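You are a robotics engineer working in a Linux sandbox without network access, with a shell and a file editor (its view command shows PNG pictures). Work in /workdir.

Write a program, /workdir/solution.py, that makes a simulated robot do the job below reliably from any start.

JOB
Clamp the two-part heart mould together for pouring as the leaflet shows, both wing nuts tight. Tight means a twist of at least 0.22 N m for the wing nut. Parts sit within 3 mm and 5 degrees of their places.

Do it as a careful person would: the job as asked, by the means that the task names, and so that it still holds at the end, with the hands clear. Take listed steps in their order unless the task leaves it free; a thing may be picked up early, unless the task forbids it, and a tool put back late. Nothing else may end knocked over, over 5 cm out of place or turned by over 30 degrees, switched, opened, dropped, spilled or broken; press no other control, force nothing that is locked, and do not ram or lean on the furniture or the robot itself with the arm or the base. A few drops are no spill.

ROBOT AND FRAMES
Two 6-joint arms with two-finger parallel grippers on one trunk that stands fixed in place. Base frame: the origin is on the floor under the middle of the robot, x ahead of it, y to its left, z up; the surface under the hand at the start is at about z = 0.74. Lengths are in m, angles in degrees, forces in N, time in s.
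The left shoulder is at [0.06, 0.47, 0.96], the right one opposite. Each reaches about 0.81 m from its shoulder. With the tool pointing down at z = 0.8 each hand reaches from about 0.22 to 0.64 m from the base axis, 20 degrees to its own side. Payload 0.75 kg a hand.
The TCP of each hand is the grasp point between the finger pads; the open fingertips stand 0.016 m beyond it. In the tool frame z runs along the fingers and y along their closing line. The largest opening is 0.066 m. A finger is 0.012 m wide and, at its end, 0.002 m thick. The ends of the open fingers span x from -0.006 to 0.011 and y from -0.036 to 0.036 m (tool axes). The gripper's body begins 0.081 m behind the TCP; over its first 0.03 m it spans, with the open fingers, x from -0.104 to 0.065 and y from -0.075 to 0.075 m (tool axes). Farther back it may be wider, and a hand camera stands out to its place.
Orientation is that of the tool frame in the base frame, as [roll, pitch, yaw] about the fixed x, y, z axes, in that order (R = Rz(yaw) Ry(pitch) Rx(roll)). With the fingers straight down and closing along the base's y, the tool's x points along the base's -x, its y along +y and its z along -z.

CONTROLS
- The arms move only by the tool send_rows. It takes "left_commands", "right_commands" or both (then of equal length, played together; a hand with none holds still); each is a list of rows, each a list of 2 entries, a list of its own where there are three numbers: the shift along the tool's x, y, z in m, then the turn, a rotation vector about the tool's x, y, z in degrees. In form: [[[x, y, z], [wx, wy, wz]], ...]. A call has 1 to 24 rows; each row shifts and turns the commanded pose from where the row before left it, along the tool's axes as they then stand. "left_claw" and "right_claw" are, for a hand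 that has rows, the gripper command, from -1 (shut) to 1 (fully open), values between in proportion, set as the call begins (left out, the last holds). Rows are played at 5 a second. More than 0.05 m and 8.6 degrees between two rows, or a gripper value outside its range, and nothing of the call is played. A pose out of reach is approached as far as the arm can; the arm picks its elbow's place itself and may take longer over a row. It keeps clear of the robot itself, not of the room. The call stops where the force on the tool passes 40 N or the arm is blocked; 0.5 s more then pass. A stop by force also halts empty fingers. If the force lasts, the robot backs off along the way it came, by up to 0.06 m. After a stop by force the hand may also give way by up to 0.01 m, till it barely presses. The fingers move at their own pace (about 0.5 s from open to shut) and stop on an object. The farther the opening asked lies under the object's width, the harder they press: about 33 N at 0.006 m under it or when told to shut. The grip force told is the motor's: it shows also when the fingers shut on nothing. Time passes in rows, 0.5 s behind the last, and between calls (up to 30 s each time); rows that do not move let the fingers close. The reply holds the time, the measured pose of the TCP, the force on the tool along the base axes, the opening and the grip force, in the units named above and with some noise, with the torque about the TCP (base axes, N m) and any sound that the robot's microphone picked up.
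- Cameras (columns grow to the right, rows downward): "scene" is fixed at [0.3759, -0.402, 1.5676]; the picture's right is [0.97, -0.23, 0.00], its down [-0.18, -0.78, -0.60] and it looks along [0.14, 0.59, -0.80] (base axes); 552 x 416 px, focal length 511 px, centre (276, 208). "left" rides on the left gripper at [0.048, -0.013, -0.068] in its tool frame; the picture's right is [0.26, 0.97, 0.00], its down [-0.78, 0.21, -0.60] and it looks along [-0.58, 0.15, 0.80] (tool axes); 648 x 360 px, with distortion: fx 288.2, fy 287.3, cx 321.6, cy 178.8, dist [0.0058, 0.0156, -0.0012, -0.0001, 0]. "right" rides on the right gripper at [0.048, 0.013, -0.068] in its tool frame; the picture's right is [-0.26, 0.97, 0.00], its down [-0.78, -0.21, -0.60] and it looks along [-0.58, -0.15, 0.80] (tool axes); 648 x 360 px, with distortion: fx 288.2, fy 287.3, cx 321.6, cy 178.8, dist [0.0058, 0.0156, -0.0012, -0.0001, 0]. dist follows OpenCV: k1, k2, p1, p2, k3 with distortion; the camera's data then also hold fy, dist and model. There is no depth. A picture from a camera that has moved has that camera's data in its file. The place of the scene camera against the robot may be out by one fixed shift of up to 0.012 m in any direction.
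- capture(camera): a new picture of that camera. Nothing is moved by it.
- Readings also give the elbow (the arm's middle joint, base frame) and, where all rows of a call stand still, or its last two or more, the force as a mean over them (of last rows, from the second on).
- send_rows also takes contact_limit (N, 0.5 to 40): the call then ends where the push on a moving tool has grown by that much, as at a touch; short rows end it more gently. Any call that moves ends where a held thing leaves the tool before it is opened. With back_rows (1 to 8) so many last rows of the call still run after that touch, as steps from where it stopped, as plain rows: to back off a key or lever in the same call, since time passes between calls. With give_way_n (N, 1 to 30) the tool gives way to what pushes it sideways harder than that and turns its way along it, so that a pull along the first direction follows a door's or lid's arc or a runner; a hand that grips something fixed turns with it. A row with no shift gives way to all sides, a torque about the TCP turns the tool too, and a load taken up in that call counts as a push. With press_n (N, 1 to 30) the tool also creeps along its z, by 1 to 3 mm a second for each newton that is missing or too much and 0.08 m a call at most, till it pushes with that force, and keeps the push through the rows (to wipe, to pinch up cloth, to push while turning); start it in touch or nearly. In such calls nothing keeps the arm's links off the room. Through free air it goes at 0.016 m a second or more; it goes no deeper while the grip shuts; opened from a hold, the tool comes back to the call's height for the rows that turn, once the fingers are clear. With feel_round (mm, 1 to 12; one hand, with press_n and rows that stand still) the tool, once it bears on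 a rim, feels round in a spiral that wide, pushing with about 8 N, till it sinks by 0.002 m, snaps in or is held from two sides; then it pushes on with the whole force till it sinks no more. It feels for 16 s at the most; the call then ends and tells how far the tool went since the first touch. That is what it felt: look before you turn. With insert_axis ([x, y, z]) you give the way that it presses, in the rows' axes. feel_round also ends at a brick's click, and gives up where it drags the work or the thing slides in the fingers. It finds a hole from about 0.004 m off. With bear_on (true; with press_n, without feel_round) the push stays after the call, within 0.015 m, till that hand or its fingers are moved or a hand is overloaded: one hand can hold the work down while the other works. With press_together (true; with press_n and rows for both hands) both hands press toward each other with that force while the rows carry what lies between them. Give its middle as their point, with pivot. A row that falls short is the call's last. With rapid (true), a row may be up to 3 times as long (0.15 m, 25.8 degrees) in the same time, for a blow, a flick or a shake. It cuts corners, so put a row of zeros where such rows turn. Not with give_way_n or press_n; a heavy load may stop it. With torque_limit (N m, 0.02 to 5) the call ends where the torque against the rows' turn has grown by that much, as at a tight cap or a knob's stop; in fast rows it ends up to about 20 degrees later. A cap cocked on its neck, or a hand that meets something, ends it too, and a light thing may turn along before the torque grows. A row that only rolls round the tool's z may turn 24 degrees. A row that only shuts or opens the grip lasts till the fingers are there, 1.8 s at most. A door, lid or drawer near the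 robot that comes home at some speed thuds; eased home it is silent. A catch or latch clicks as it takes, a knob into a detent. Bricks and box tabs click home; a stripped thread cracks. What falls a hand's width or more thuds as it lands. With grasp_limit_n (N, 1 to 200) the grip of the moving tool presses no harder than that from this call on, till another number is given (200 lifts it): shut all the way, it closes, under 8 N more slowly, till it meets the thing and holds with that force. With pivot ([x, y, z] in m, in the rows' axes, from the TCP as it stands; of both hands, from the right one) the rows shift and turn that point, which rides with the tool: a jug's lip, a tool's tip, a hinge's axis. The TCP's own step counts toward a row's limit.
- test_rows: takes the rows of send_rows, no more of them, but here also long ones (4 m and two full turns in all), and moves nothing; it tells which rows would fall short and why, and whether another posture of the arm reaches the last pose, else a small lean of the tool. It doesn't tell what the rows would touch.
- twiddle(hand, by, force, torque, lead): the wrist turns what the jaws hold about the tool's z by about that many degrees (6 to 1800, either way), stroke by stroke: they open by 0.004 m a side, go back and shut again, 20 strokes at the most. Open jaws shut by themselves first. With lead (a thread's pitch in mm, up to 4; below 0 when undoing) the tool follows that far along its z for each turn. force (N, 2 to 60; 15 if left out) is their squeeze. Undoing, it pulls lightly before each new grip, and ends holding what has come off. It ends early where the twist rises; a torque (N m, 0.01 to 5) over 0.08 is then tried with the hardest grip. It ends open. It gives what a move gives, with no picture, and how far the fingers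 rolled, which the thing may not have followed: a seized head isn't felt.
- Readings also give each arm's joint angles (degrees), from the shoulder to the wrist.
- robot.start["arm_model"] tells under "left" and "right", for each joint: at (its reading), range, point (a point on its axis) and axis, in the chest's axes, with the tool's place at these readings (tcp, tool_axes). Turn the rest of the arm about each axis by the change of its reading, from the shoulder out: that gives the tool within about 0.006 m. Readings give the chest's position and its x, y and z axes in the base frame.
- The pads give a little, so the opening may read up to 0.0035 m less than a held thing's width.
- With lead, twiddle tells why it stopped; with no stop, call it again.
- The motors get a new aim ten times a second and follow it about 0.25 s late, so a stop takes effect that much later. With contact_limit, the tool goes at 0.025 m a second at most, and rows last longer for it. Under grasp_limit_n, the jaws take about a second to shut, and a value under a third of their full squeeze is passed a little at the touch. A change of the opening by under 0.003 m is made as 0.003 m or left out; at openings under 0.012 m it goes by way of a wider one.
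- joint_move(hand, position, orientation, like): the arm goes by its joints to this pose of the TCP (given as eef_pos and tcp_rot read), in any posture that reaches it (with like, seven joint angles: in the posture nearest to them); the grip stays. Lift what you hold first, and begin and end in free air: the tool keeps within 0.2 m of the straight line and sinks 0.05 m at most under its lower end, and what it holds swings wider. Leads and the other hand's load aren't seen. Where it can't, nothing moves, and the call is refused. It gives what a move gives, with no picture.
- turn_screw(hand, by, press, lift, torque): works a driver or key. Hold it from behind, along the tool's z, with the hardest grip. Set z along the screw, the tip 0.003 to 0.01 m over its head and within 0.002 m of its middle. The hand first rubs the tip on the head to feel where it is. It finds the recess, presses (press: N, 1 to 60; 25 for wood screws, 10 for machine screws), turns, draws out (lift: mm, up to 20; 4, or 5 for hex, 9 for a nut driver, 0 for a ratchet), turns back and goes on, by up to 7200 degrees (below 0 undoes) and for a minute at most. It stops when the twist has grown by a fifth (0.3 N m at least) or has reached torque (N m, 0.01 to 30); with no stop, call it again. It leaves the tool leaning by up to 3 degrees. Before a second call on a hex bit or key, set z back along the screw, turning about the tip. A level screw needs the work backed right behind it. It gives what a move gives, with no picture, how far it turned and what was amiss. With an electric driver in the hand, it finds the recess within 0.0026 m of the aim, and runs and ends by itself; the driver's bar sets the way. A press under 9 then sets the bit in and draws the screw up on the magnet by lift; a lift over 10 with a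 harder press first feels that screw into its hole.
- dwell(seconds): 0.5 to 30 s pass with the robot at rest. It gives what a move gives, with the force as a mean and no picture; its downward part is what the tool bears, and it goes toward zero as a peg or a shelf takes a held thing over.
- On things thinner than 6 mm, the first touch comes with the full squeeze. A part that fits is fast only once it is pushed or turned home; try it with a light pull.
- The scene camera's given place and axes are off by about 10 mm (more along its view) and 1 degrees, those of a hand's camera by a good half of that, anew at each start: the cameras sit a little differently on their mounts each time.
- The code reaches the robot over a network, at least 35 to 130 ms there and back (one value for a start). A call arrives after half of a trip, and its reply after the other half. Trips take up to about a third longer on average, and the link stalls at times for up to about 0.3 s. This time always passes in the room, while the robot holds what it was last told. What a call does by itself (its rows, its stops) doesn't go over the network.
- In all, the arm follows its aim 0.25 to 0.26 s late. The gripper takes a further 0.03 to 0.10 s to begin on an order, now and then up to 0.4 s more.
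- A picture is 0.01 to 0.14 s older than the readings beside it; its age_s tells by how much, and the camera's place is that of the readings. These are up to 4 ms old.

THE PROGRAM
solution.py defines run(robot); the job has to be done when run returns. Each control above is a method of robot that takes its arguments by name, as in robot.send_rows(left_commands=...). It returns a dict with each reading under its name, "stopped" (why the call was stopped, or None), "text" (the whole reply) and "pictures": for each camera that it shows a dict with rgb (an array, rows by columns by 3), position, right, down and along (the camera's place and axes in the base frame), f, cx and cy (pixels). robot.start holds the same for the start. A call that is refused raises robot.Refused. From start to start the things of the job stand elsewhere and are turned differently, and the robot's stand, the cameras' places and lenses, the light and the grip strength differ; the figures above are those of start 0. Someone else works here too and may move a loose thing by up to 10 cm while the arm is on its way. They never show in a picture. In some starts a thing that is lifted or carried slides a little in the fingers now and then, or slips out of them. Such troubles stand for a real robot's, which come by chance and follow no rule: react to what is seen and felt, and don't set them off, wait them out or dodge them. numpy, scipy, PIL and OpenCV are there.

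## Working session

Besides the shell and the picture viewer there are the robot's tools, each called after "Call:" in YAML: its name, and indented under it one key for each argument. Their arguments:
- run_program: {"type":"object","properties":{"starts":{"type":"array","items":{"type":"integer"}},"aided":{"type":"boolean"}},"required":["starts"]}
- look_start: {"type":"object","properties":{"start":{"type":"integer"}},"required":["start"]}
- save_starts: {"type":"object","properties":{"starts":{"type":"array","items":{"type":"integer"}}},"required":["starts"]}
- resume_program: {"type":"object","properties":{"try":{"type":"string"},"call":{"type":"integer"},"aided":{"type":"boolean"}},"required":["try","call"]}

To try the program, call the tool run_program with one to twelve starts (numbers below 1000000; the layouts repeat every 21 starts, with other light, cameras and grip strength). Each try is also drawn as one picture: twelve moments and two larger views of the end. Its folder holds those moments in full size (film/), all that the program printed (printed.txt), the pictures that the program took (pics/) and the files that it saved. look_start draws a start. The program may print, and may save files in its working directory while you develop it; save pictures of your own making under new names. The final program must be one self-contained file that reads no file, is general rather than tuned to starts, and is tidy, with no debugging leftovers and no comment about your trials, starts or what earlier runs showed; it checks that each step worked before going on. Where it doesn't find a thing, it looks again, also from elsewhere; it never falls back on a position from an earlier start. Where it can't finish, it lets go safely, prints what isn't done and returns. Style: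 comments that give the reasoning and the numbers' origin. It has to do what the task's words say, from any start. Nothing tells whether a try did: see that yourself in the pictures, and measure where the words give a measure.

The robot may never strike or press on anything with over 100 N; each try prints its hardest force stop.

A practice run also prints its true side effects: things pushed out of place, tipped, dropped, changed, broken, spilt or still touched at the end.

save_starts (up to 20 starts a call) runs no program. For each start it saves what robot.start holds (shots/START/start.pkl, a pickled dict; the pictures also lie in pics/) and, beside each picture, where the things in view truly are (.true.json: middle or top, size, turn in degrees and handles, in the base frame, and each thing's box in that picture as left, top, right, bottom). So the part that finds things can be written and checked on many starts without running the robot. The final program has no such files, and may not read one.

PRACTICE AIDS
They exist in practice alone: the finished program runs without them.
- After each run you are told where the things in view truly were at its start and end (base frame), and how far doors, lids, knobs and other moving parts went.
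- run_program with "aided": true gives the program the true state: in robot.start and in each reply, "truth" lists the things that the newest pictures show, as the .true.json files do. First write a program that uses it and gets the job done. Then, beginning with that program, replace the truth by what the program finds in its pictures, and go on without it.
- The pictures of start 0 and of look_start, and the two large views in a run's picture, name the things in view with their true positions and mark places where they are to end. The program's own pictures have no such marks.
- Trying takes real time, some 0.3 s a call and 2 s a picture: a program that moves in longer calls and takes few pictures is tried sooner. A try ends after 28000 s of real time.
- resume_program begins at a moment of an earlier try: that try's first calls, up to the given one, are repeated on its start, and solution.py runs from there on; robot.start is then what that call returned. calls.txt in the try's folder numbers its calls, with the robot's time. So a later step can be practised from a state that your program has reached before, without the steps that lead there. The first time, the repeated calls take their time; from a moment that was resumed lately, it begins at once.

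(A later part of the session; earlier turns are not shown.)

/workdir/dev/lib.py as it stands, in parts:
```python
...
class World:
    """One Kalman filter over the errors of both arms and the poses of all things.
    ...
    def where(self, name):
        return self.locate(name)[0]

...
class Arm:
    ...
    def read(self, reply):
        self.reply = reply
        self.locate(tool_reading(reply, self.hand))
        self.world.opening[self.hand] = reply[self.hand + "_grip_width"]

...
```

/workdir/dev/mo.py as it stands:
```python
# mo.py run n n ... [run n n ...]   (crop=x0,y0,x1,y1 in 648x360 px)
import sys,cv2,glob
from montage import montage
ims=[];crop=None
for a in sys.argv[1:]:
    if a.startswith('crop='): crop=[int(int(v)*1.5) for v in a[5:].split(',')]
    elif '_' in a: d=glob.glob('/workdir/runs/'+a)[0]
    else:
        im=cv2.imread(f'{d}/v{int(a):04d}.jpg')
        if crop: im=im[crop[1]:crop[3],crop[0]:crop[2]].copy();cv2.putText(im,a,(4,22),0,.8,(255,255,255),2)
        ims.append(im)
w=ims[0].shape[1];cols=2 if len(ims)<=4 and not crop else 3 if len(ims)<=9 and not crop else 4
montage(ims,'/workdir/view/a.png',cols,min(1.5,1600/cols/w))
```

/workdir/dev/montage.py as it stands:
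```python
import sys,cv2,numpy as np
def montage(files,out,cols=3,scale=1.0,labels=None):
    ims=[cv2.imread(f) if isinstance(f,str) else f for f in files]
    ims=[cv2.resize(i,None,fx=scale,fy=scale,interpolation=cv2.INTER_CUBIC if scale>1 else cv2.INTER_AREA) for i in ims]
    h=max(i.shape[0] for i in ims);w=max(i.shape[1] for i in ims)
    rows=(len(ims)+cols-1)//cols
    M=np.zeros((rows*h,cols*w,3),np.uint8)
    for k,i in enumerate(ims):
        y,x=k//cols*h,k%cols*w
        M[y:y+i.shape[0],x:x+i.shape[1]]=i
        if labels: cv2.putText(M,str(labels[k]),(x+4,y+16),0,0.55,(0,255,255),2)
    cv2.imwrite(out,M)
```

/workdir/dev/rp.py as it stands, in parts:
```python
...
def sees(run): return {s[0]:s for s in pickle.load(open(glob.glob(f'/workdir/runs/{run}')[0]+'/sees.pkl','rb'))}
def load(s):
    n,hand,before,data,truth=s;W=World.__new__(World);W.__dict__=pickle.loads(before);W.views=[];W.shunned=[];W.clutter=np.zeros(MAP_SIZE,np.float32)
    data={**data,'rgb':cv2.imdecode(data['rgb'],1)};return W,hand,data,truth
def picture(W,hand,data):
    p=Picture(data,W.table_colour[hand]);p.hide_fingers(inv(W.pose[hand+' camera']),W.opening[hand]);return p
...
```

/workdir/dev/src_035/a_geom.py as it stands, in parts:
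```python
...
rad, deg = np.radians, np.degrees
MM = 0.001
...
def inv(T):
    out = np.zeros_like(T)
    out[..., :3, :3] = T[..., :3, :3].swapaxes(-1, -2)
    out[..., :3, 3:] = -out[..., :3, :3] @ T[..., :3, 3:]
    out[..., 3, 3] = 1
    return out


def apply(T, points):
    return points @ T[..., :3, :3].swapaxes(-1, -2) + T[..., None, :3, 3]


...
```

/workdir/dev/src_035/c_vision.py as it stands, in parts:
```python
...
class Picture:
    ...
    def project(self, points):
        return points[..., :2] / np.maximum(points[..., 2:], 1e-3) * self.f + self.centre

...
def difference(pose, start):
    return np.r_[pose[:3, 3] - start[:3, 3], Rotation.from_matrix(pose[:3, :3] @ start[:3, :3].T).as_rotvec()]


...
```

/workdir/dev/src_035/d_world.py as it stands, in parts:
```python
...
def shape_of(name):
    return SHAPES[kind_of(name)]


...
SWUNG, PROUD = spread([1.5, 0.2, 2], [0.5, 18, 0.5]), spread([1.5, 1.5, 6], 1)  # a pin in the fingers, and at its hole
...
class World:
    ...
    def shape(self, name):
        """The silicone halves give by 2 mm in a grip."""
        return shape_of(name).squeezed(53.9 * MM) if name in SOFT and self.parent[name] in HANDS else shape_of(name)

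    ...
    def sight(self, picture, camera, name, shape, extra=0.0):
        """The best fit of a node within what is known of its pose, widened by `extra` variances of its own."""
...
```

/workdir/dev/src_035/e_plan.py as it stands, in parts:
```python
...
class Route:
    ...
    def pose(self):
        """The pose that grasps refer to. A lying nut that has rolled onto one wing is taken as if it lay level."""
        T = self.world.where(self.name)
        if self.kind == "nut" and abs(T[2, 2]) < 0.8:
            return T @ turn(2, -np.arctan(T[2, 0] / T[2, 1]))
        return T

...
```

View /workdir/view/a.png

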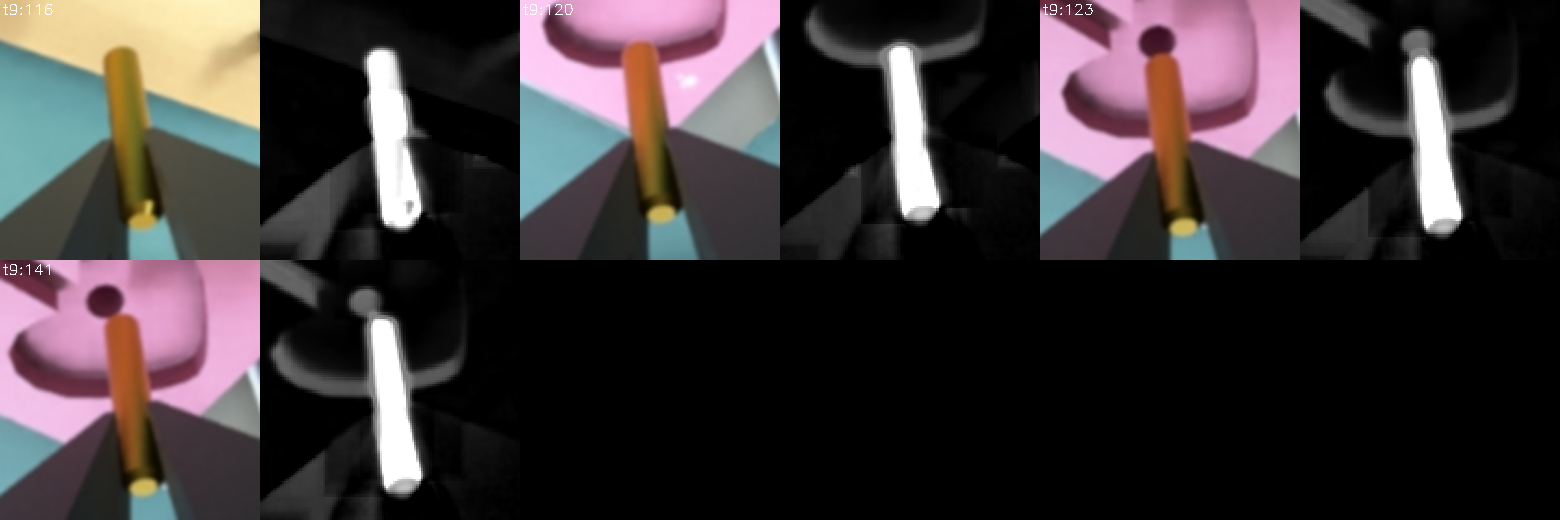

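```bash
cd /workdir/dev; cat rp.py; cat > t1.py <<'E'
from rp import *
from rs import err
S=sees('035_start9');ims=[]
for n in (116,120):
    W,hand,data,truth=load(S[n]);p=picture(W,hand,data);cam=hand+' camera'
    for extra in (0.0,SWUNG):
        s=W.sight(p,cam,'pin 1',W.shape('pin 1'),extra)
        print(n,s.support,s.hits,s.count,s.surprise,(difference(inv(W.pose[cam]@np.eye(4))@W.pose['pin 1'],s.pose)/[MM,MM,MM,*rad([1,1,1])]).round(2))
        u=p.project(apply(s.pose,shape_of('pin').middle[None]))[0].round().astype(int)+[0,10]
        im=cv2.resize(np.clip(p.rgb[u[1]-60:u[1]+60,u[0]-30:u[0]+30,::-1],0,255).astype(np.uint8),None,fx=6,fy=6,interpolation=cv2.INTER_CUBIC)
        for q,w in zip(*s.marks): cv2.circle(im,tuple(((q-u+[30,60]+.5)*6).astype(int)),2,(0,255,0) if w>.5 else (0,0,255),-1)
        ims.append(im)
montage(ims,'/workdir/view/a.png',4,1)
E
OMP_NUM_THREADS=1 python3 t1.py
```

```text
# offline replay helpers
from lib import *
import pickle,glob
from montage import montage
np.set_printoptions(precision=2,suppress=True,linewidth=200)
def sees(run): return {s[0]:s for s in pickle.load(open(glob.glob(f'/workdir/runs/{run}')[0]+'/sees.pkl','rb'))}
def load(s):
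    n,hand,before,data,truth=s;W=World.__new__(World);W.__dict__=pickle.loads(before);W.views=[];W.shunned=[];W.clutter=np.zeros(MAP_SIZE,np.float32)
    data={**data,'rgb':cv2.imdecode(data['rgb'],1)};return W,hand,data,truth
def picture(W,hand,data):
    p=Picture(data,W.table_colour[hand]);p.hide_fingers(inv(W.pose[hand+' camera']),W.opening[hand]);return p
def overlay(p,items,box=None,sc=3):
    x0,y0,x1,y1=box or (0,0,648,360)
    im=cv2.resize(np.clip(p.rgb[y0:y1,x0:x1,::-1],0,255).astype(np.uint8),None,fx=sc,fy=sc,interpolation=cv2.INTER_CUBIC)
    for shape,T,col in items:
        P,N,K,V=contour(shape,T,p)
        for u in p.project(apply(T,P))[V]: cv2.circle(im,tuple(np.round(((u-[x0,y0]+.5)*sc-.5)*8).astype(int)),8,col,-1,cv2.LINE_AA,3)
    return im
116 0.9546188674639018 58.23175091529801 61 0.09619552774526768 [ 0.04  0.01 -0.16  0.23 -0.    0.01]
116 0.9584279009394376 57.50567405636626 60 0.13728606361246493 [ 0.03  0.09 -0.45 -0.07  0.05  0.04]
120 0.651160252951452 40.37193568299002 62 0.8850180699869001 [ 0.08  0.11 -0.01 -0.05  0.03  0.03]
120 0.8324273440145061 56.60505939298642 68 3.1584841517788615 [ 0.05  1.57 -2.7   4.28 -0.71 -0.5 ]
```

View /workdir/view/a.png

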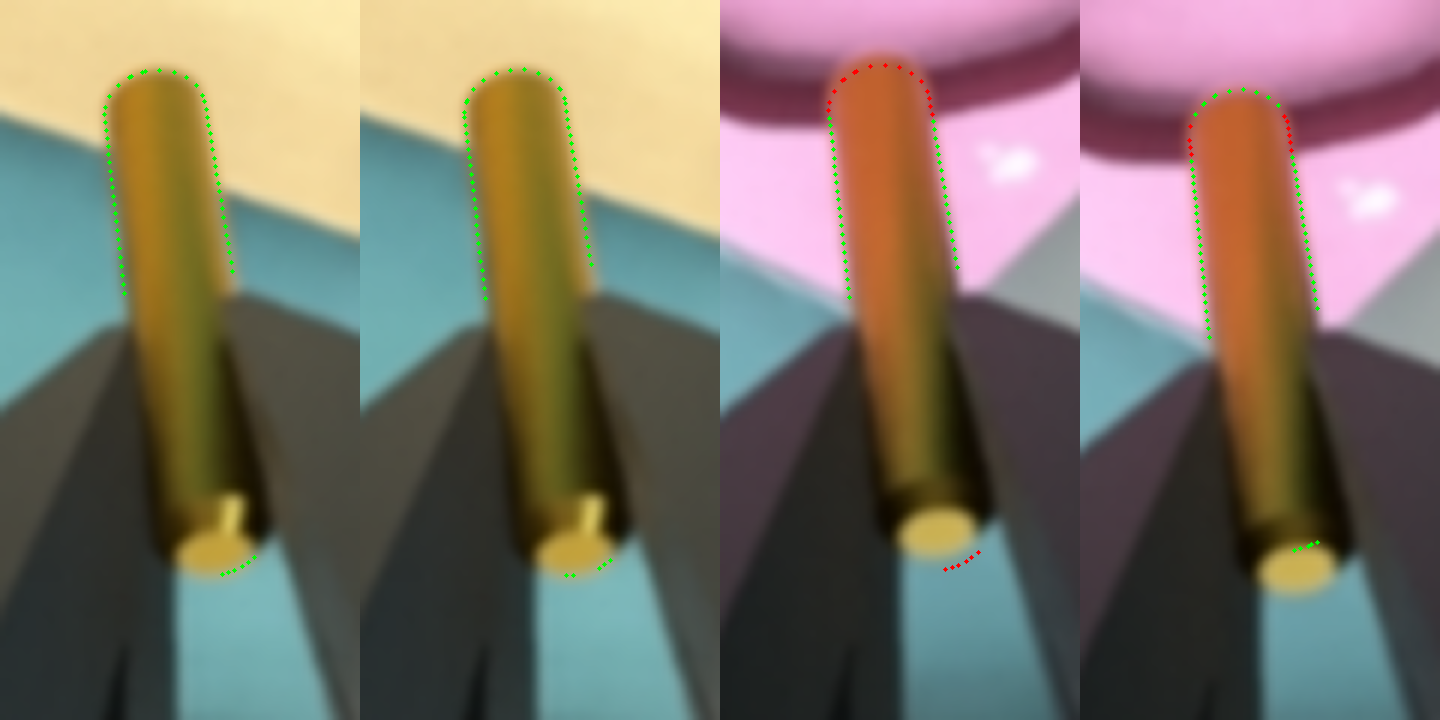

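```bash
cd /workdir/dev; cat ev.py; awk '$1>=195 && $1<=375' /workdir/runs/035_start11/out.txt | grep -v -E "travel|feel" | cut -c1-170; python3 ins2.py 035 blue | cut -c1-150
```

```text
# ev.py run kinds...: re-sight things in recorded pictures, old vs new lib
import sys,importlib.util,pickle,glob,numpy as np
def mod(dir,name):
    src=''.join(open(f).read() for f in sorted(glob.glob(dir+'/*.py')))+'\ndef note(*a): pass\n';m=type(sys)(name);exec(compile(src,name,'exec'),m.__dict__);return m
import cv2
L=[mod('src_034','old'),mod('src','new')]
np.set_printoptions(precision=2,suppress=True,linewidth=200)
rows=[]
for d in sorted(glob.glob('/workdir/runs/'+sys.argv[1]+'_start*')):
    for n,hand,before,data,truth in pickle.load(open(d+'/sees.pkl','rb')):
        st=pickle.loads(before);w=st['watched']
        if not w or w.split()[0] not in sys.argv[2:] or w not in st['pose']: continue
        data={**data,'rgb':cv2.imdecode(data['rgb'],1)};out=[]
        for m in L:
            W=m.World.__new__(m.World);W.__dict__=pickle.loads(before)
            if not W.knows(w): break
            p=m.Picture(data,W.table_colour[hand]);p.hide_fingers(m.inv(W.pose[hand+' camera']),W.opening[hand])
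            s=W.sight(p,hand+' camera',w,W.shape(w));out.append((s.support,s.count,s.surprise))
        if len(out)==2 and out[0][1]>0: rows.append((d.split('start')[1],n,w,W.parent[w] if W.parent[w] not in m.HANDS else 'hand',out))
pickle.dump(rows,open('ev.pkl','wb'))
for par in sorted({str(r[3]) for r in rows}):
    A=np.array([[r[4][0][0],r[4][1][0]] for r in rows if str(r[3])==par]);print(par,len(A),'old',np.percentile(A[:,0],[5,15,30,50]),'new',np.percentile(A[:,1],[5,15,30,50]))
print([(r[0],r[1],str(r[3])[:2],round(r[4][1][0],2),r[4][1][1]) for r in rows if r[4][1][0]<.6 and (r[0],r[1]>140)!=('9',True)])
 198   advance [(1.0, -0.4, 20.9), (1.1, -0.4, 18.2), (1.1, 0.2, 15.7), (2.1, -0.1, 15.5)]
 208   advance [(2.6, -0.9, 15.1)]
 216   see l blue^:0.90/135[ 0.6 -2.1  0.7 -1.   0.6]
 216 left 11.3 proud 11.5
 219   advance [(2.0, 0.8, -0.5)]
 221   see l blue^:0.92/135[ 0.7 -2.1  0.8 -0.7 -0.7]
 222   advance [(1.2, 0.3, -0.7)]
 224   align [1.3, 1.0, 0.3]
 227   advance [(1.7, -0.5, 17.3), (1.6, 0.9, 15.3), (2.1, -1.6, 15.2)]
 244   see l blue^:0.92/135[ 1.  -1.8  0.7 -0.6 -0.5]
 244 left 11.5 proud 11.4
 247   advance [(1.7, -0.1, 0.5)]
 249   see l blue^:0.92/135[ 0.5 -2.5  0.9 -0.5 -0.5]
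 250   advance [(1.6, 0.3, 0.9)]
 252   align [1.6, 0.9, 0.7]
 257   advance [(1.4, -1.3, 17.8), (1.9, -1.2, 17.1), (1.8, -0.8, 16.1), (1.8, -0.6, 15.4), (1.4, -1.0, 15.3)]
 274   see l blue^:0.91/135[ 0.6 -2.2  0.7 -1.  -0.1]
 274 left 11.1 proud 11.5
 277   advance [(2.1, 0.1, 1.3)]
 279   see l blue^:0.92/135[ 0.9 -2.2  1.  -0.5 -0.1]
 280   advance [(1.3, 1.9, -1.1)]
 286   align [2.3, 1.9, 1.5, 0.9, 1.1, 2.0]
 289   advance [(1.2, -0.5, 18.2), (1.0, 0.4, 15.2), (1.9, -1.8, 15.5)]
 306   see l blue^:0.91/135[ 0.7 -1.7  0.7 -0.5 -0.2]
 306 left 11.4 proud 11.4
 308 TROUBLE blue does not go in
 310 destination [ 0.36 -0.05  0.77] True
 313   see l blue^:0.89/135[ 0.1 -1.9  0.5 -0.6  0.6]
 315   advance [(0.9, -0.6, 15.3), (1.0, -0.5, 1.1)]
 317   see l blue^:0.92/136[ 0.7 -2.6  0.5 -0.5  0.1]
 319   advance [(0.9, -0.8, 2.9), (0.6, -0.4, 0.6)]
 320   align [0.7, 0.6]
 324   advance [(0.9, -1.2, 19.7), (0.6, -0.3, 15.8), (1.4, -0.5, 15.1), (2.3, -1.8, 15.1)]
 341   see l blue^:0.92/135[ 0.4 -2.6  0.9 -1.  -0. ]
 341 left 11.1 proud 11.4
 344   advance [(1.2, -0.0, 0.9)]
 346   see l blue^:0.92/135[ 0.8 -1.9  1.1 -0.8 -0.2]
 347   advance [(0.6, 0.5, 1.1)]
 349   align [0.8, 1.0, 0.6]
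 353   advance [(1.5, -0.6, 21.4), (1.6, 0.7, 17.3), (1.2, 0.6, 15.1), (1.4, 0.1, 15.0)]
 362   advance [(-0.3, -1.1, 5.5), (-0.1, -1.0, 6.3)]
 365   see l blue^:0.83/134[ 0.9 -2.   0.6 -0.8 -0.9]
 365 left 2.8 proud 2.7
 371   see l blue:0.96/148[ 0.2 -2.1  0.7 -0.7  0.2]
 371 placed? blue True [-0.06  1.07  0.14 -0.05 -0.08 -0.37]
 371 ===== bar t=305.8 real=579
 371 route bar right 11.8 False [-45.   7.  26.] 35.0
0 blue 248 left 0.2 proud -0.1 | true [-0.9  1.1  0. ] 0
0 blue 254 placed? blue True [ 0.54 -0.92  0.15  0.12  0.03 -0.24] | true [-0.9  1.1  0. ] 0
4 blue 265 left 0.4 proud 0.6 | true [ 1.1 -0.9  0. ] 0
4 blue 271 placed? blue True [-0.01  0.26  0.2  -0.08 -0.08 -0.21] | true [ 1.1 -0.9  0. ] 0
7 blue 260 left 0.2 proud 0.6 | true [-1.3 -1.8  0. ] 0
7 blue 266 placed? blue True [ 0.32  0.29  0.17 -0.08 -0.09  0.16] | true [-1.3 -1.8  0. ] 0
9 blue 443 left -0.3 proud 0.1 | true [-0.8 -0.6  0. ] 0
9 blue 449 placed? blue True [-0.25 -0.25 -0.    0.03  0.02 -0.1 ] | true [-0.8 -0.6  0. ] 0
11 blue 216 left 11.3 proud 11.5 | true [ 5.  -0.8 11. ] 0
11 blue 244 left 11.5 proud 11.4 | true [ 3.   0.1 11. ] 1
11 blue 274 left 11.1 proud 11.5 | true [ 3.   1.1 11. ] 1
11 blue 306 left 11.4 proud 11.4 | true [ 5.   0.2 11. ] 1
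11 blue 341 left 11.1 proud 11.4 | true [ 3.9  2.1 10. ] 2
11 blue 365 left 2.8 proud 2.7 | true [ 0.1 -2.   2. ] 2
11 blue 371 placed? blue True [-0.06  1.07  0.14 -0.05 -0.08 -0.37] | true [ 1.1 -2.   0. ] 0
13 blue 305 left 0.6 proud 1.0 | true [-2.9 -0.6  0. ] 0
13 blue 311 placed? blue True [-0.2  -0.16  0.01  0.02 -0.14  0.01] | true [-2.9 -0.6  0. ] 0
14 blue 221 left 0.1 proud 0.7 | true [-2.2 -0.4  0. ] 0
14 blue 227 placed? blue True [-0.32 -0.13  0.15  0.12  0.01 -0.34] | true [-2.2 -0.4  0. ] 0
15 blue 222 left 0.8 proud 0.6 | true [ 0.8 -0.7  0. ] 0
15 blue 228 placed? blue True [-0.52 -0.01  0.17  0.01 -0.13 -0.13] | true [ 0.8 -0.7  0. ] 0
16 blue 248 left 0.9 proud 1.4 | true [-0.8 -2.1  0. ] 0
16 blue 254 placed? blue True [ 0.49  0.71  0.16 -0.22 -0.06 -0.22] | true [-0.8 -2.1  0. ] 0
17 blue 285 left 0.2 proud 0.1 | true [-0.3 -1.   0. ] 0
17 blue 291 placed? blue True [-0.23 -0.31  0.08  0.08  0.11 -0.15] | true [-0.3 -1.   0. ] 0
18 blue 292 left 0.9 proud 1.0 | true [-1.2 -0.7  0. ] 1
18 blue 298 placed? blue True [ 0.12  0.35  0.24 -0.01 -0.06 -0.04] | true [-1.2 -0.7  0. ] 0
19 blue 256 left 1.1 proud 0.9 | true [ 0.3 -1.4  0. ] 0
19 blue 262 placed? blue True [ 0.14 -0.41  0.2  -0.03  0.01  0.24] | true [ 0.3 -1.4  0. ] 0
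```

```bash
cd /workdir/dev; awk '$1>=160 && $1<=217' /workdir/runs/035_start11/out.txt | cut -c1-190; python3 mo.py 035_start11 163 169 190 193 216 371 2>&1 | tail -1; ls /workdir/runs/035_start11/v01[6-9]*.jpg
```

```text
 163   see r pink:0.83/185[ 2.5 -4.7  0.7 -0.6  0.1] pin 2:0.67/51[ 2.5 -4.1  0.6  0.   0.2]
 163 placed? pin 2 True [ 0.01 -0.13 -0.05  0.29 -0.07 -0.  ]
 163 ===== blue t=143.8 real=232
 163 route blue left 4.7 False [-4.  0. 24.] 25.0
 163 travel 1 0.012
 164 travel 1 0.012
 167   see l pink:0.88/73[ 2.2 -4.2  0.5 -0.5  0.1] blue:0.77/40[ 3.9 -4.  -0.1 -0.8  0. ]
 167 travel 1 0.012
 170   see l blue:0.97/144[ 2.7 -3.6 -0.  -0.7  0. ]
 170 travel 1 0.012
 173   see l blue:0.95/155[ 2.5 -3.5  0.  -0.7  0. ]
 174   advance [(0.6, 0.8, -0.8)]
 174   align [1.2]
 177   advance [(-0.7, 4.8, 8.2), (0.1, 2.0, 2.3), (-0.3, -0.7, 0.6)]
 177   align [0.9]
 178 width 0.0533
 182   see l blue^:0.93/135[ 3.1 -3.9  0.1 -0.7  0.7]
 182 destination [ 0.36 -0.05  0.77] True
 182 travel 2 0.012
 186   see l blue^:0.93/135[ 1.5 -2.7  0.6 -0.7  0.4]
 188   advance [(1.5, -0.1, 14.6), (1.2, 0.4, 0.2)]
 190   see l blue^:0.93/135[ 1.1 -2.2  0.8 -0.5 -0.5]
 191   advance [(1.3, -0.2, 0.7)]
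 194   align [1.3, 1.8, 1.3, 0.7]
 198   advance [(1.0, -0.4, 20.9), (1.1, -0.4, 18.2), (1.1, 0.2, 15.7), (2.1, -0.1, 15.5)]
 199   feel [-0.41  0.37] [ 0.9   0.4  11.59] 1.8
 200   feel [ 0.07 -0.77] [ 1.17 -1.32 11.75] 1.9
 201   feel [0.58 0.76] [ 0.94  1.64 11.96] 1.4
 202   feel [-1.08 -0.19] [-0.05  0.58 11.4 ] 2.2
 203   feel [ 1.04 -0.66] [ 3.35 -2.27 12.75] 0.6
 204   feel [-0.35  1.3 ] [ 2.75  1.66 12.34] 1.8
 205   feel [-0.67 -1.29] [ 1.08 -0.27 11.43] 2.9
 206   feel [1.46 0.53] [ 3.13  3.14 12.3 ] 1.1
 207   feel [-1.53  0.63] [ 1.02  1.34 11.27] 2.7
 208   advance [(2.6, -0.9, 15.1)]
 209   feel [ 0.74 -1.58] [ 2.69 -1.21 11.51] 3.5
 210   feel [0.55 1.74] [ 1.99  3.86 11.68] 3.0
 211   feel [-1.65 -0.96] [ 2.23 -0.97 11.14] 3.5
 212   feel [ 1.94 -0.42] [ 2.17  2.6  11.52] 2.0
 213   feel [-1.18  1.68] [ 2.15  0.49 11.3 ] 3.5
 216   see l blue^:0.90/135[ 0.6 -2.1  0.7 -1.   0.6]
 216 left 11.3 proud 11.5

/workdir/runs/035_start11/v0163.jpg
/workdir/runs/035_start11/v0167.jpg
/workdir/runs/035_start11/v0170.jpg
/workdir/runs/035_start11/v0173.jpg
/workdir/runs/035_start11/v0182.jpg
/workdir/runs/035_start11/v0186.jpg
/workdir/runs/035_start11/v0190.jpg
```

View /workdir/view/a.png

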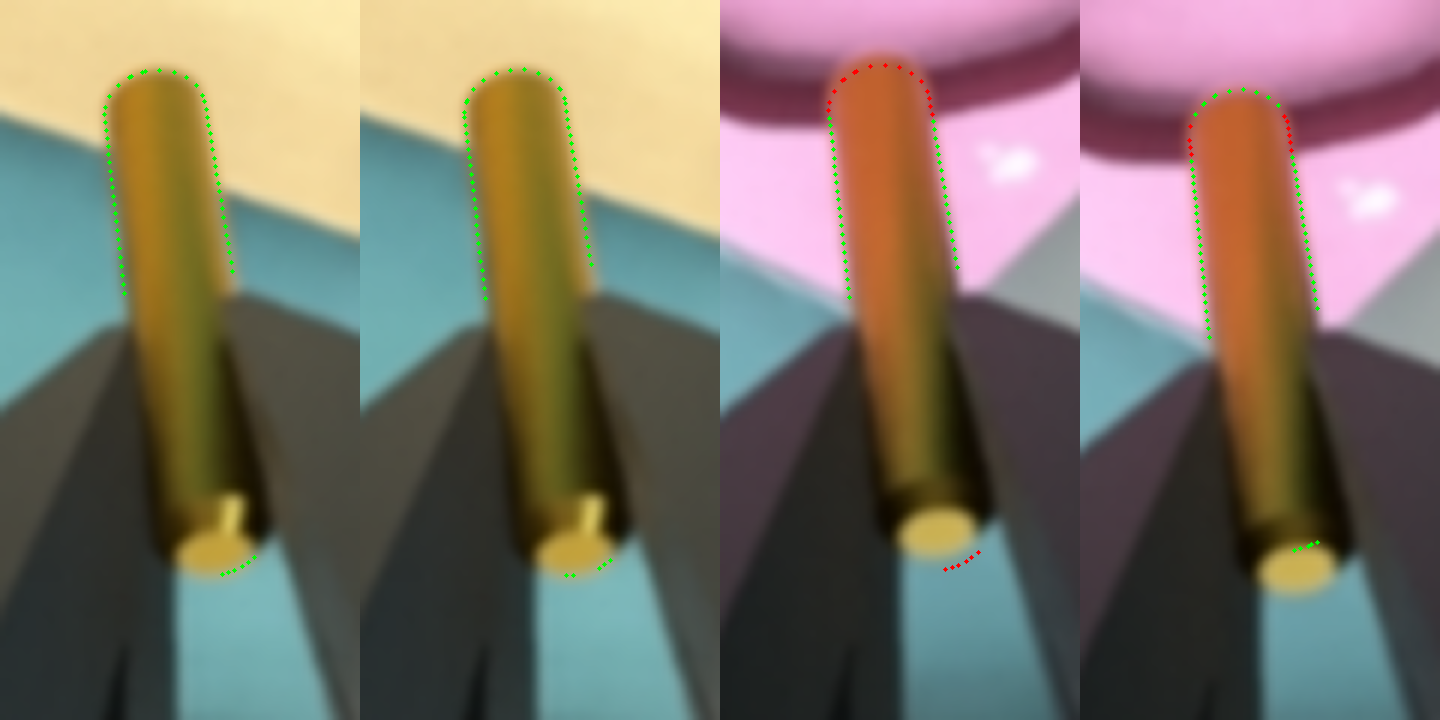

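```bash
cd /workdir/dev; python3 mo.py 035_start11 163 167 186 190 216 371 2>&1 | tail -1
```

```text
(no output)
```

View /workdir/view/a.png

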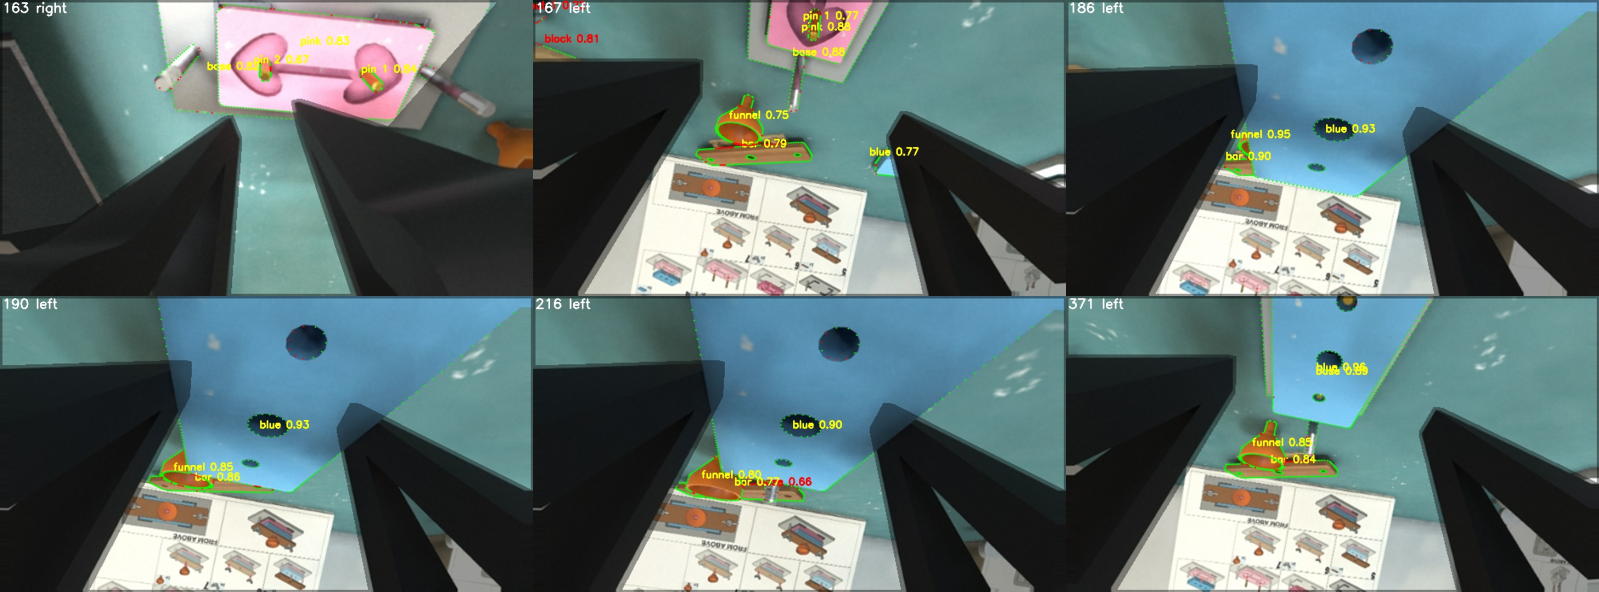

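```bash
cd /workdir/dev; p(){ echo "## $1"; awk -v a=$2 -v b=$3 '$1>=a && $1<=b' /workdir/runs/035_start$1/out.txt | grep -v -E "feel|align" | cut -c1-170; }; p 18 28 60; p 14 290 330; p 7 488 560; p 15 345 400; p 16 400 425
```

```text
## 18
  29   see l pink:0.97/172[-2.8  3.5  0.1 -0.   0. ]
  30   advance [(0.9, -0.7, -0.1)]
  33   advance [(0.1, 0.7, 9.3), (-0.3, -0.2, 3.2), (-0.2, -0.5, -1.0)]
  34 width 0.0534
  38   see l pink!^:0.03/79
  38 TROUBLE pink slipped out
  39 STOP stopped (left hand): the held thing left the tool; the commanded pose is now the measured one
  40 travel 1 0.012
  44   see l blue:0.85/45 pink:0.98/205[-2.5  3.8  0.   0.4  0. ]
  44 route pink left 0.0 False [ 3.  0. 24.] 0.0
  44 travel 1 0.012
  47   see l base:0.89/127[-1.7  3.4  0.2 -0.1  0.1] pink:0.99/66[-2.4  4.1  0.   0.4  0. ]
  47 travel 1 0.012
  50   see l base:0.92/67[-2.   3.5  0.2 -0.1  0.1] pink:0.98/168[-2.5  4.   0.1  0.4  0. ]
  50 travel 1 0.012
  53   see l pink:0.98/174[-2.6  4.   0.1  0.4  0. ]
  54   advance [(0.2, -0.9, 0.2)]
  57   advance [(0.0, 0.6, 10.2), (0.1, -0.1, 3.8), (0.1, -0.1, -0.3)]
  58 width 0.0534
## 14
 291   see r nut 1:0.93/103[-2.  -3.8  0.4 -1.1  0.1]
 291 travel 1 0.012
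 294   see r nut 1:0.83/137[-2.  -3.8  0.4 -1.   0.1]
 295   advance [(0.0, 0.7, 0.4)]
 298   advance [(2.7, -2.3, 10.1), (1.4, -1.3, 4.3), (0.2, 0.7, 0.6)]
 299 width 0.0378
 303   see r nut 1!^:0.01/69
 303 TROUBLE nut 1 slipped out
 304 STOP stopped (right hand): the held thing left the tool; the commanded pose is now the measured one
 305 travel 1 0.012
 309   see r bar!:0.99/13 block:0.94/136 funnel:0.96/144 nut 2:0.95/47 nut 1:0.94/50[-1.5 -3.7  0.2 -0.   0.7]
 309 route nut 1 right 8.9 False [ 0.  9. 22.] 70.0
 310 travel 1 0.012
 313   see r nut 1:0.91/104[-1.4 -3.8  0.2 -0.7  0.8]
 313 travel 1 0.012
 316   see r nut 1:0.88/135[-1.5 -3.8  0.2 -0.4  0.7]
 317   advance [(-0.0, 0.6, 0.1)]
 320   advance [(1.7, -2.7, 9.5), (1.4, -0.2, 3.9), (-0.4, 0.3, 0.5)]
 321 width 0.037
 325   see r nut 1^:0.81/129[-1.9 -3.6  0.2 -1.6  0.2]
 325 destination [ 0.34 -0.23  0.74] False
 325 travel 1 0.012
 328   see r nut 1^:0.82/135[-2.4 -3.  -0.1 -1.7 -0.2]
 330   advance [(-0.6, 0.2, 12.1), (-1.0, -0.3, 0.4)]
## 7
 488   advance [(0.6, -0.0, 4.7), (0.4, -0.1, 1.2), (0.6, -0.1, 1.2), (0.8, -0.1, 1.1)]
 494   see r base:0.86/46[ 0.2  0.  -0.3  0.1  0.1] nut 2!:0.00/111
 494 route nut 2 right 8.8 False [ 0. 11. 17.] 65.0
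 495 travel 1 0.012
 498   see r nut 2:0.93/108[0.8 0.1 0.1 0.2 1.5]
 498 TROUBLE nut 2 has moved
 500 travel 1 0.012
 504   see r nut 2:0.96/90[0.6 0.2 0.1 0.3 1.5]
 504 route nut 2 right 9.4 False [ 0. 10. 21.] 75.0
 505 travel 1 0.012
 508   see r nut 2:0.95/107[0.6 0.2 0.1 0.1 1.5]
 508 travel 1 0.012
 511   see r nut 2:0.89/136[0.6 0.2 0.1 0.  1.4]
 512   advance [(0.3, -0.9, 0.2)]
 516   advance [(2.1, 1.3, 9.0), (0.3, 0.8, 2.0), (0.8, -0.4, 1.1), (0.5, 0.1, 0.9)]
 517 width 0.0
 521 TROUBLE missed nut 2
 523 travel 1 0.012
 527   see r nut 2!:0.20/84
 527 travel 2 0.012
 531   see r nut 2!:0.19/96
 531 travel 2 0.012
 535   see r nut 2!:0.18/84
 535 TROUBLE nut 2 is not where it was
 535 travel 2 0.012
 539   see r block:0.97/187 funnel:0.93/163 nut 2:0.87/40[ 0.7 -0.2  0.5 -0.1  0. ]
 539 route nut 2 right 2.3 False [ 0.  7. 24.] 20.0
 540 travel 1 0.012
 543   see r nut 2:0.88/67[ 0.7 -0.1  0.5 -0.1  0. ]
 543 travel 1 0.012
 546   see r nut 2:0.84/86[ 0.7 -0.1  0.5 -0.1  0. ]
 547   advance [(0.7, -0.1, 0.0)]
 550   advance [(-0.5, -4.3, 10.0), (0.2, -1.6, 4.6), (0.9, 0.4, 0.3)]
 554 width 0.0374
 558   see r nut 2^:0.82/83[-0.2 -0.3  0.4 -0.   0.4]
 558 destination [ 0.49 -0.03  0.81] True
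 558 travel 1 0.012
## 15
 346   see r nut 1!:0.30/117
 346 route nut 1 right 6.7 False [ 0. 11. 17.] 65.0
 346 travel 1 0.012
 349   see r base!:0.68/14 nut 1:0.52/100[  2.9  -4.1   1.3   1.2 -27.9]
 349 travel 1 0.012
 352   see r base!:0.67/14 nut 1!:0.31/119
 352 TROUBLE nut 1 does not show
 354 travel 1 0.012
 358   see r nut 1!:0.30/92
 358 travel 1 0.012
 361   see r nut 1!:0.23/96
 361 travel 1 0.012
 364   upset nut 1
 364   see r nut 1:0.46/93[  0.1  -2.2   1.2   4.9 -27.5]
 364 route nut 1 right 7.0 False [ 0.  9. 22.] 70.0
 365 travel 1 0.012
 368   see r nut 1:0.56/104[  0.3  -2.1   1.1   3.9 -27.4]
 368 travel 1 0.012
 371   see r nut 1:0.45/140[  0.4  -2.1   1.2   4.2 -27.4]
 372   advance [(0.1, -0.1, -0.1)]
 375   advance [(3.2, -1.6, 8.9), (1.1, -1.4, 3.3), (-0.5, -0.1, -0.5)]
 376 width 0.0374
 380   upset nut 1
 380   see r nut 1^:0.64/122[ 0.5 -2.2  0.9  1.4 -3.3]
 380 destination [ 0.5  -0.41  0.75] False
 380 travel 1 0.012
 383   see r nut 1^:0.72/130[-0.8 -2.   0.5 -1.3 -0.6]
 385   advance [(-0.2, -0.3, 9.9), (0.0, -0.0, -0.1)]
 387   advance [(0.9, 0.3, 3.1), (1.5, 0.4, 0.5)]
 393   see r nut 1:0.92/113[-0.7 -1.6  0.3 -0.4 -0.1]
 393 route nut 1 right 6.7 False [ 0. 11. 17.] 65.0
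 393 travel 1 0.012
 396   see r nut 1:0.93/92[-0.3 -1.7  0.3  0.  -0.1]
 396 travel 1 0.012
 399   see r nut 1:0.93/114[-0.3 -1.7  0.3  0.1 -0. ]
 400   advance [(-0.0, 0.4, 0.0)]
## 16
 401   advance [(0.2, 0.5, 3.8), (-0.1, 0.1, -0.1)]
 407   see r nut 1!:0.03/74
 407 route nut 1 right 0.0 False [ 0. -3. 26.] 0.0
 407 travel 1 0.012
 410   see r base:0.92/40[-3.6 -4.6 -0.2 -0.3  0.2] pink!:0.16/66 nut 1:0.91/50[-5.2 -5.5  0.5  0.1  0. ]
 410 TROUBLE nut 1 has moved
 412 travel 1 0.012
 416   see r base!:0.76/10 nut 1:0.86/61[-5.3 -5.5  0.5 -0.2  0. ]
 416 route nut 1 right 0.0 False [ 0. -3. 26.] 0.0
 417 travel 1 0.012
 420   see r base!:0.97/8 nut 1:0.78/70[-5.3 -5.5  0.5 -0.4  0. ]
 420 travel 1 0.012
 423   see r nut 1:0.85/91[-5.2 -5.6  0.6 -0.5  0. ]
 424   advance [(-2.0, -0.1, -1.1)]
```

```bash
cd /workdir/dev; cat > fin.py <<'E'
# fin.py run...: last true poses relative to the base (x,y,z mm, yaw, tilt), plus estimate bar-blue
import sys,glob,pickle,numpy as np
from lib import *
np.set_printoptions(precision=1,suppress=True,linewidth=200)
Z={'pink mould half':.762,'blue mould half':.781,'clamp bar':.794,'pouring funnel':.805}
for run in sys.argv[1:]:
  for d in sorted(glob.glob(f'/workdir/runs/{run}_start*'),key=lambda d:int(d.split('start')[1])):
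    if '===== funnel' not in open(d+'/out.txt').read(): continue
    S=pickle.load(open(d+'/sees.pkl','rb'));known={}
    for s in S:
        for t in s[4]: known[t['name']]=t
    b=known['clamp base'];a=np.radians(b['yaw']);R=np.array([[np.cos(a),np.sin(a),0],[-np.sin(a),np.cos(a),0],[0,0,1]])
    W=World.__new__(World);W.__dict__=pickle.loads(S[-1][2])
    est=[(inv(W.where('base'))@W.where(n))[:2,3]*1e3 for n in ('pink','blue','bar')]
    print(d.split('/')[-1],*[f"{n[:4]}{R@(np.array(known[n]['centre'])-[*b['centre'][:2],z])*1e3}{known[n]['tilt']}" for n,z in Z.items()],'est',*est,'D',np.linalg.norm(est[1]-est[2]).round(1))
E
OMP_NUM_THREADS=1 python3 fin.py 034 035; python3 ins2.py 035 funnel | cut -c1-150
```

```text
034_start1 pink[-0.8 -0.6  0. ]0 blue[-0.8 -0.6  0. ]0 clam[ 0.6 -0.8  0. ]0 pour[-0.8 -0.6  0. ]0 est [-0.5 -0.2] [-2.1 -0. ] [ 1.  -0.2] D 3.1
034_start2 pink[0. 0. 0.]0 blue[1.  0.1 0. ]0 clam[1.  0.1 0. ]0 pour[1.  0.1 0. ]0 est [-0.3 -0.4] [ 0.6 -0.6] [ 0.9 -0.5] D 0.3
034_start3 pink[-1.  -0.1  0. ]0 blue[-2.1  0.7  0. ]0 clam[-1.  -0.1  0. ]0 pour[-2.1  0.7  0. ]0 est [ 0.6 -0.5] [ 1.5 -0.4] [0.7 0.3] D 1.0
034_start6 pink[-1.3  0.4  0. ]0 blue[-1.8  1.3  0. ]0 clam[-0.9 -0.5  0. ]0 pour[-1.3  0.4  0. ]0 est [ 0.7 -0.5] [ 1.4 -1.7] [ 0.4 -0.3] D 1.8
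034_start8 pink[0. 0. 0.]0 blue[0. 0. 0.]0 clam[ 0.5 -0.9  0. ]0 pour[0. 0. 0.]0 est [-0.7  0.2] [-1.  -0.1] [ 0.1 -0.6] D 1.2
034_start10 pink[0. 0. 0.]0 blue[-1.1 -0.9  0. ]0 clam[0. 0. 0.]0 pour[-1.1 -0.9  0. ]0 est [-0.5 -0.5] [-2.1 -1.3] [0.8 0.8] D 3.6
034_start20 pink[0.9 0.5 0. ]0 blue[ 1.4 -0.4  0. ]0 clam[0.9 0.5 0. ]0 pour[ 1.4 -0.4  0. ]0 est [0.2 0.4] [ 0.9 -0.2] [0.1 1.1] D 1.5
035_start4 pink[ 0.1 -1.   0. ]0 blue[-0.9 -1.1  0. ]0 clam[-0.9 -1.1  0. ]0 pour[ 0.2 -2.   0. ]0 est [-0.2  0.6] [-0.1  1.5] [-0.   0.5] D 1.0
035_start7 pink[-1.1 -0.9  0. ]0 blue[-1.1 -0.9  0. ]0 clam[-1.   0.1  0. ]0 pour[-1.1 -0.9  0. ]0 est [0.6 0.9] [0.8 1.6] [0.7 0.2] D 1.3
035_start9 pink[-0.2 -1.4  0. ]0 blue[-0.8 -0.6  0. ]0 clam[0. 0. 0.]0 pour[-0.8 -0.6  0. ]0 est [-0.6 -0.2] [-0.6 -0.7] [-0.1 -0.2] D 0.7
035_start11 pink[1. 0. 0.]0 blue[ 1. -1.  0.]0 clam[0. 0. 0.]0 pour[1. 0. 0.]0 est [-0.1  0.2] [-0.9  1.4] [ 0.4 -0.9] D 2.6
035_start13 pink[-1.  -0.2  0. ]0 blue[-3.1  0.4  0. ]0 clam[-1.  -0.2  0. ]0 pour[-2.  -0.4  0. ]0 est [0.4 0.2] [ 2.6 -0.5] [0.6 0.1] D 2.1
035_start14 pink[0. 0. 0.]0 blue[-0.8 -0.6  0. ]0 clam[0.8 0.6 0. ]0 pour[207.3 119.  -40. ]180 est [-0.6 -0.2] [-0.8 -0.6] [0.5 0.6] D 1.7
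035_start15 pink[0. 0. 0.]0 blue[0.7 0.8 0. ]0 clam[0. 0. 0.]0 pour[0.7 0.8 0. ]0 est [-0.5  0.3] [-1.  -0.4] [ 0.2 -0.1] D 1.2
035_start16 pink[-0.9 -1.1  0. ]0 blue[-1.8 -2.2  0. ]0 clam[-1.  -0.1  0. ]0 pour[-0.9 -1.1  0. ]0 est [0.7 0.8] [1. 2.] [0.7 0.3] D 1.7
035_start17 pink[0.3 1.  0. ]0 blue[ 1.  -0.3  0. ]0 clam[ 1.  -0.3  0. ]0 pour[ 0.7 -1.2  0. ]0 est [ 0.2 -0.3] [-0.  -0.9] [ 0.4 -0.7] D 0.4
035_start18 pink[0. 0. 0.]0 blue[-1.2 -0.7  0. ]0 clam[-0.3 -1.   0. ]0 pour[-1.2 -0.7  0. ]0 est [0.5 0.2] [ 0.6 -0.2] [-0.2 -0.3] D 0.8
035_start19 pink[0. 0. 0.]0 blue[1.4 0.4 0. ]0 clam[ 0.9 -0.5  0. ]0 pour[1.4 0.4 0. ]0 est [-0.3 -0.1] [ 0.3 -0.6] [-0.6 -0.3] D 0.9
4 funnel 739 left -3.0 proud -2.5 | true [ 0.2 -2.   0. ] 1
4 funnel 748 placed? funnel True [-0.41 -0.09 -2.01  0.17 -0.2  -0.02] | true [ 0.2 -2.   0. ] 0
7 funnel 770 left -2.8 proud -2.1 | true [-1.1 -0.9  0. ] 0
7 funnel 779 placed? funnel True [ 0.17 -0.15 -2.12 -0.01  0.17  0.  ] | true [-1.1 -0.9  0. ] 0
9 funnel 922 left -2.6 proud -1.9 | true [ 0.6 -0.8  0. ] 0
9 funnel 931 placed? funnel True [-0.02  0.22 -1.85 -0.14 -0.12  0.02] | true [-0.8 -0.6  0. ] 0
11 funnel 916 left -2.1 proud -2.1 | true [1. 0. 0.] 0
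11 funnel 925 placed? funnel True [-0.01 -0.6  -2.23  0.4   0.11 -0.05] | true [1. 0. 0.] 0
13 funnel 811 left -2.3 proud -2.5 | true [-2.  -0.4  0. ] 1
13 funnel 822 placed? funnel True [-0.12  0.03 -2.37  0.15  0.01 -0.01] | true [-2.  -0.4  0. ] 0
14 funnel 693 left 10.3 proud 15.5 | true [-0.8 -0.6 17. ] 2
15 funnel 773 left -2.3 proud -2.2 | true [0.7 0.8 0. ] 1
15 funnel 782 placed? funnel True [-0.06  0.05 -2.12 -0.1  -0.03 -0.06] | true [0.7 0.8 0. ] 0
16 funnel 795 left 3.1 proud 5.0 | true [-1.8 -2.2  8. ] 2
16 funnel 817 left 2.7 proud 3.4 | true [-1.8 -2.2  6. ] 3
16 funnel 826 placed? funnel True [ 0.24 -0.36 -1.91  0.19  0.15 -0.05] | true [-0.9 -1.1  0. ] 0
17 funnel 781 left -2.3 proud -2.2 | true [ 0.7 -1.2  0. ] 0
17 funnel 790 placed? funnel True [ 0.06 -0.29 -2.17  0.18  0.06 -0.  ] | true [ 0.7 -1.2  0. ] 0
18 funnel 803 left -2.1 proud -1.7 | true [-1.2 -0.7  0. ] 0
18 funnel 812 placed? funnel True [ 0.29  0.   -2.34  0.02  0.08 -0.  ] | true [-1.2 -0.7  0. ] 0
19 funnel 785 left -2.9 proud -2.9 | true [1.4 0.4 0. ] 0
19 funnel 794 placed? funnel True [ 0.19 -0.01 -2.24  0.07  0.15  0.01] | true [1.4 0.4 0. ] 0
```

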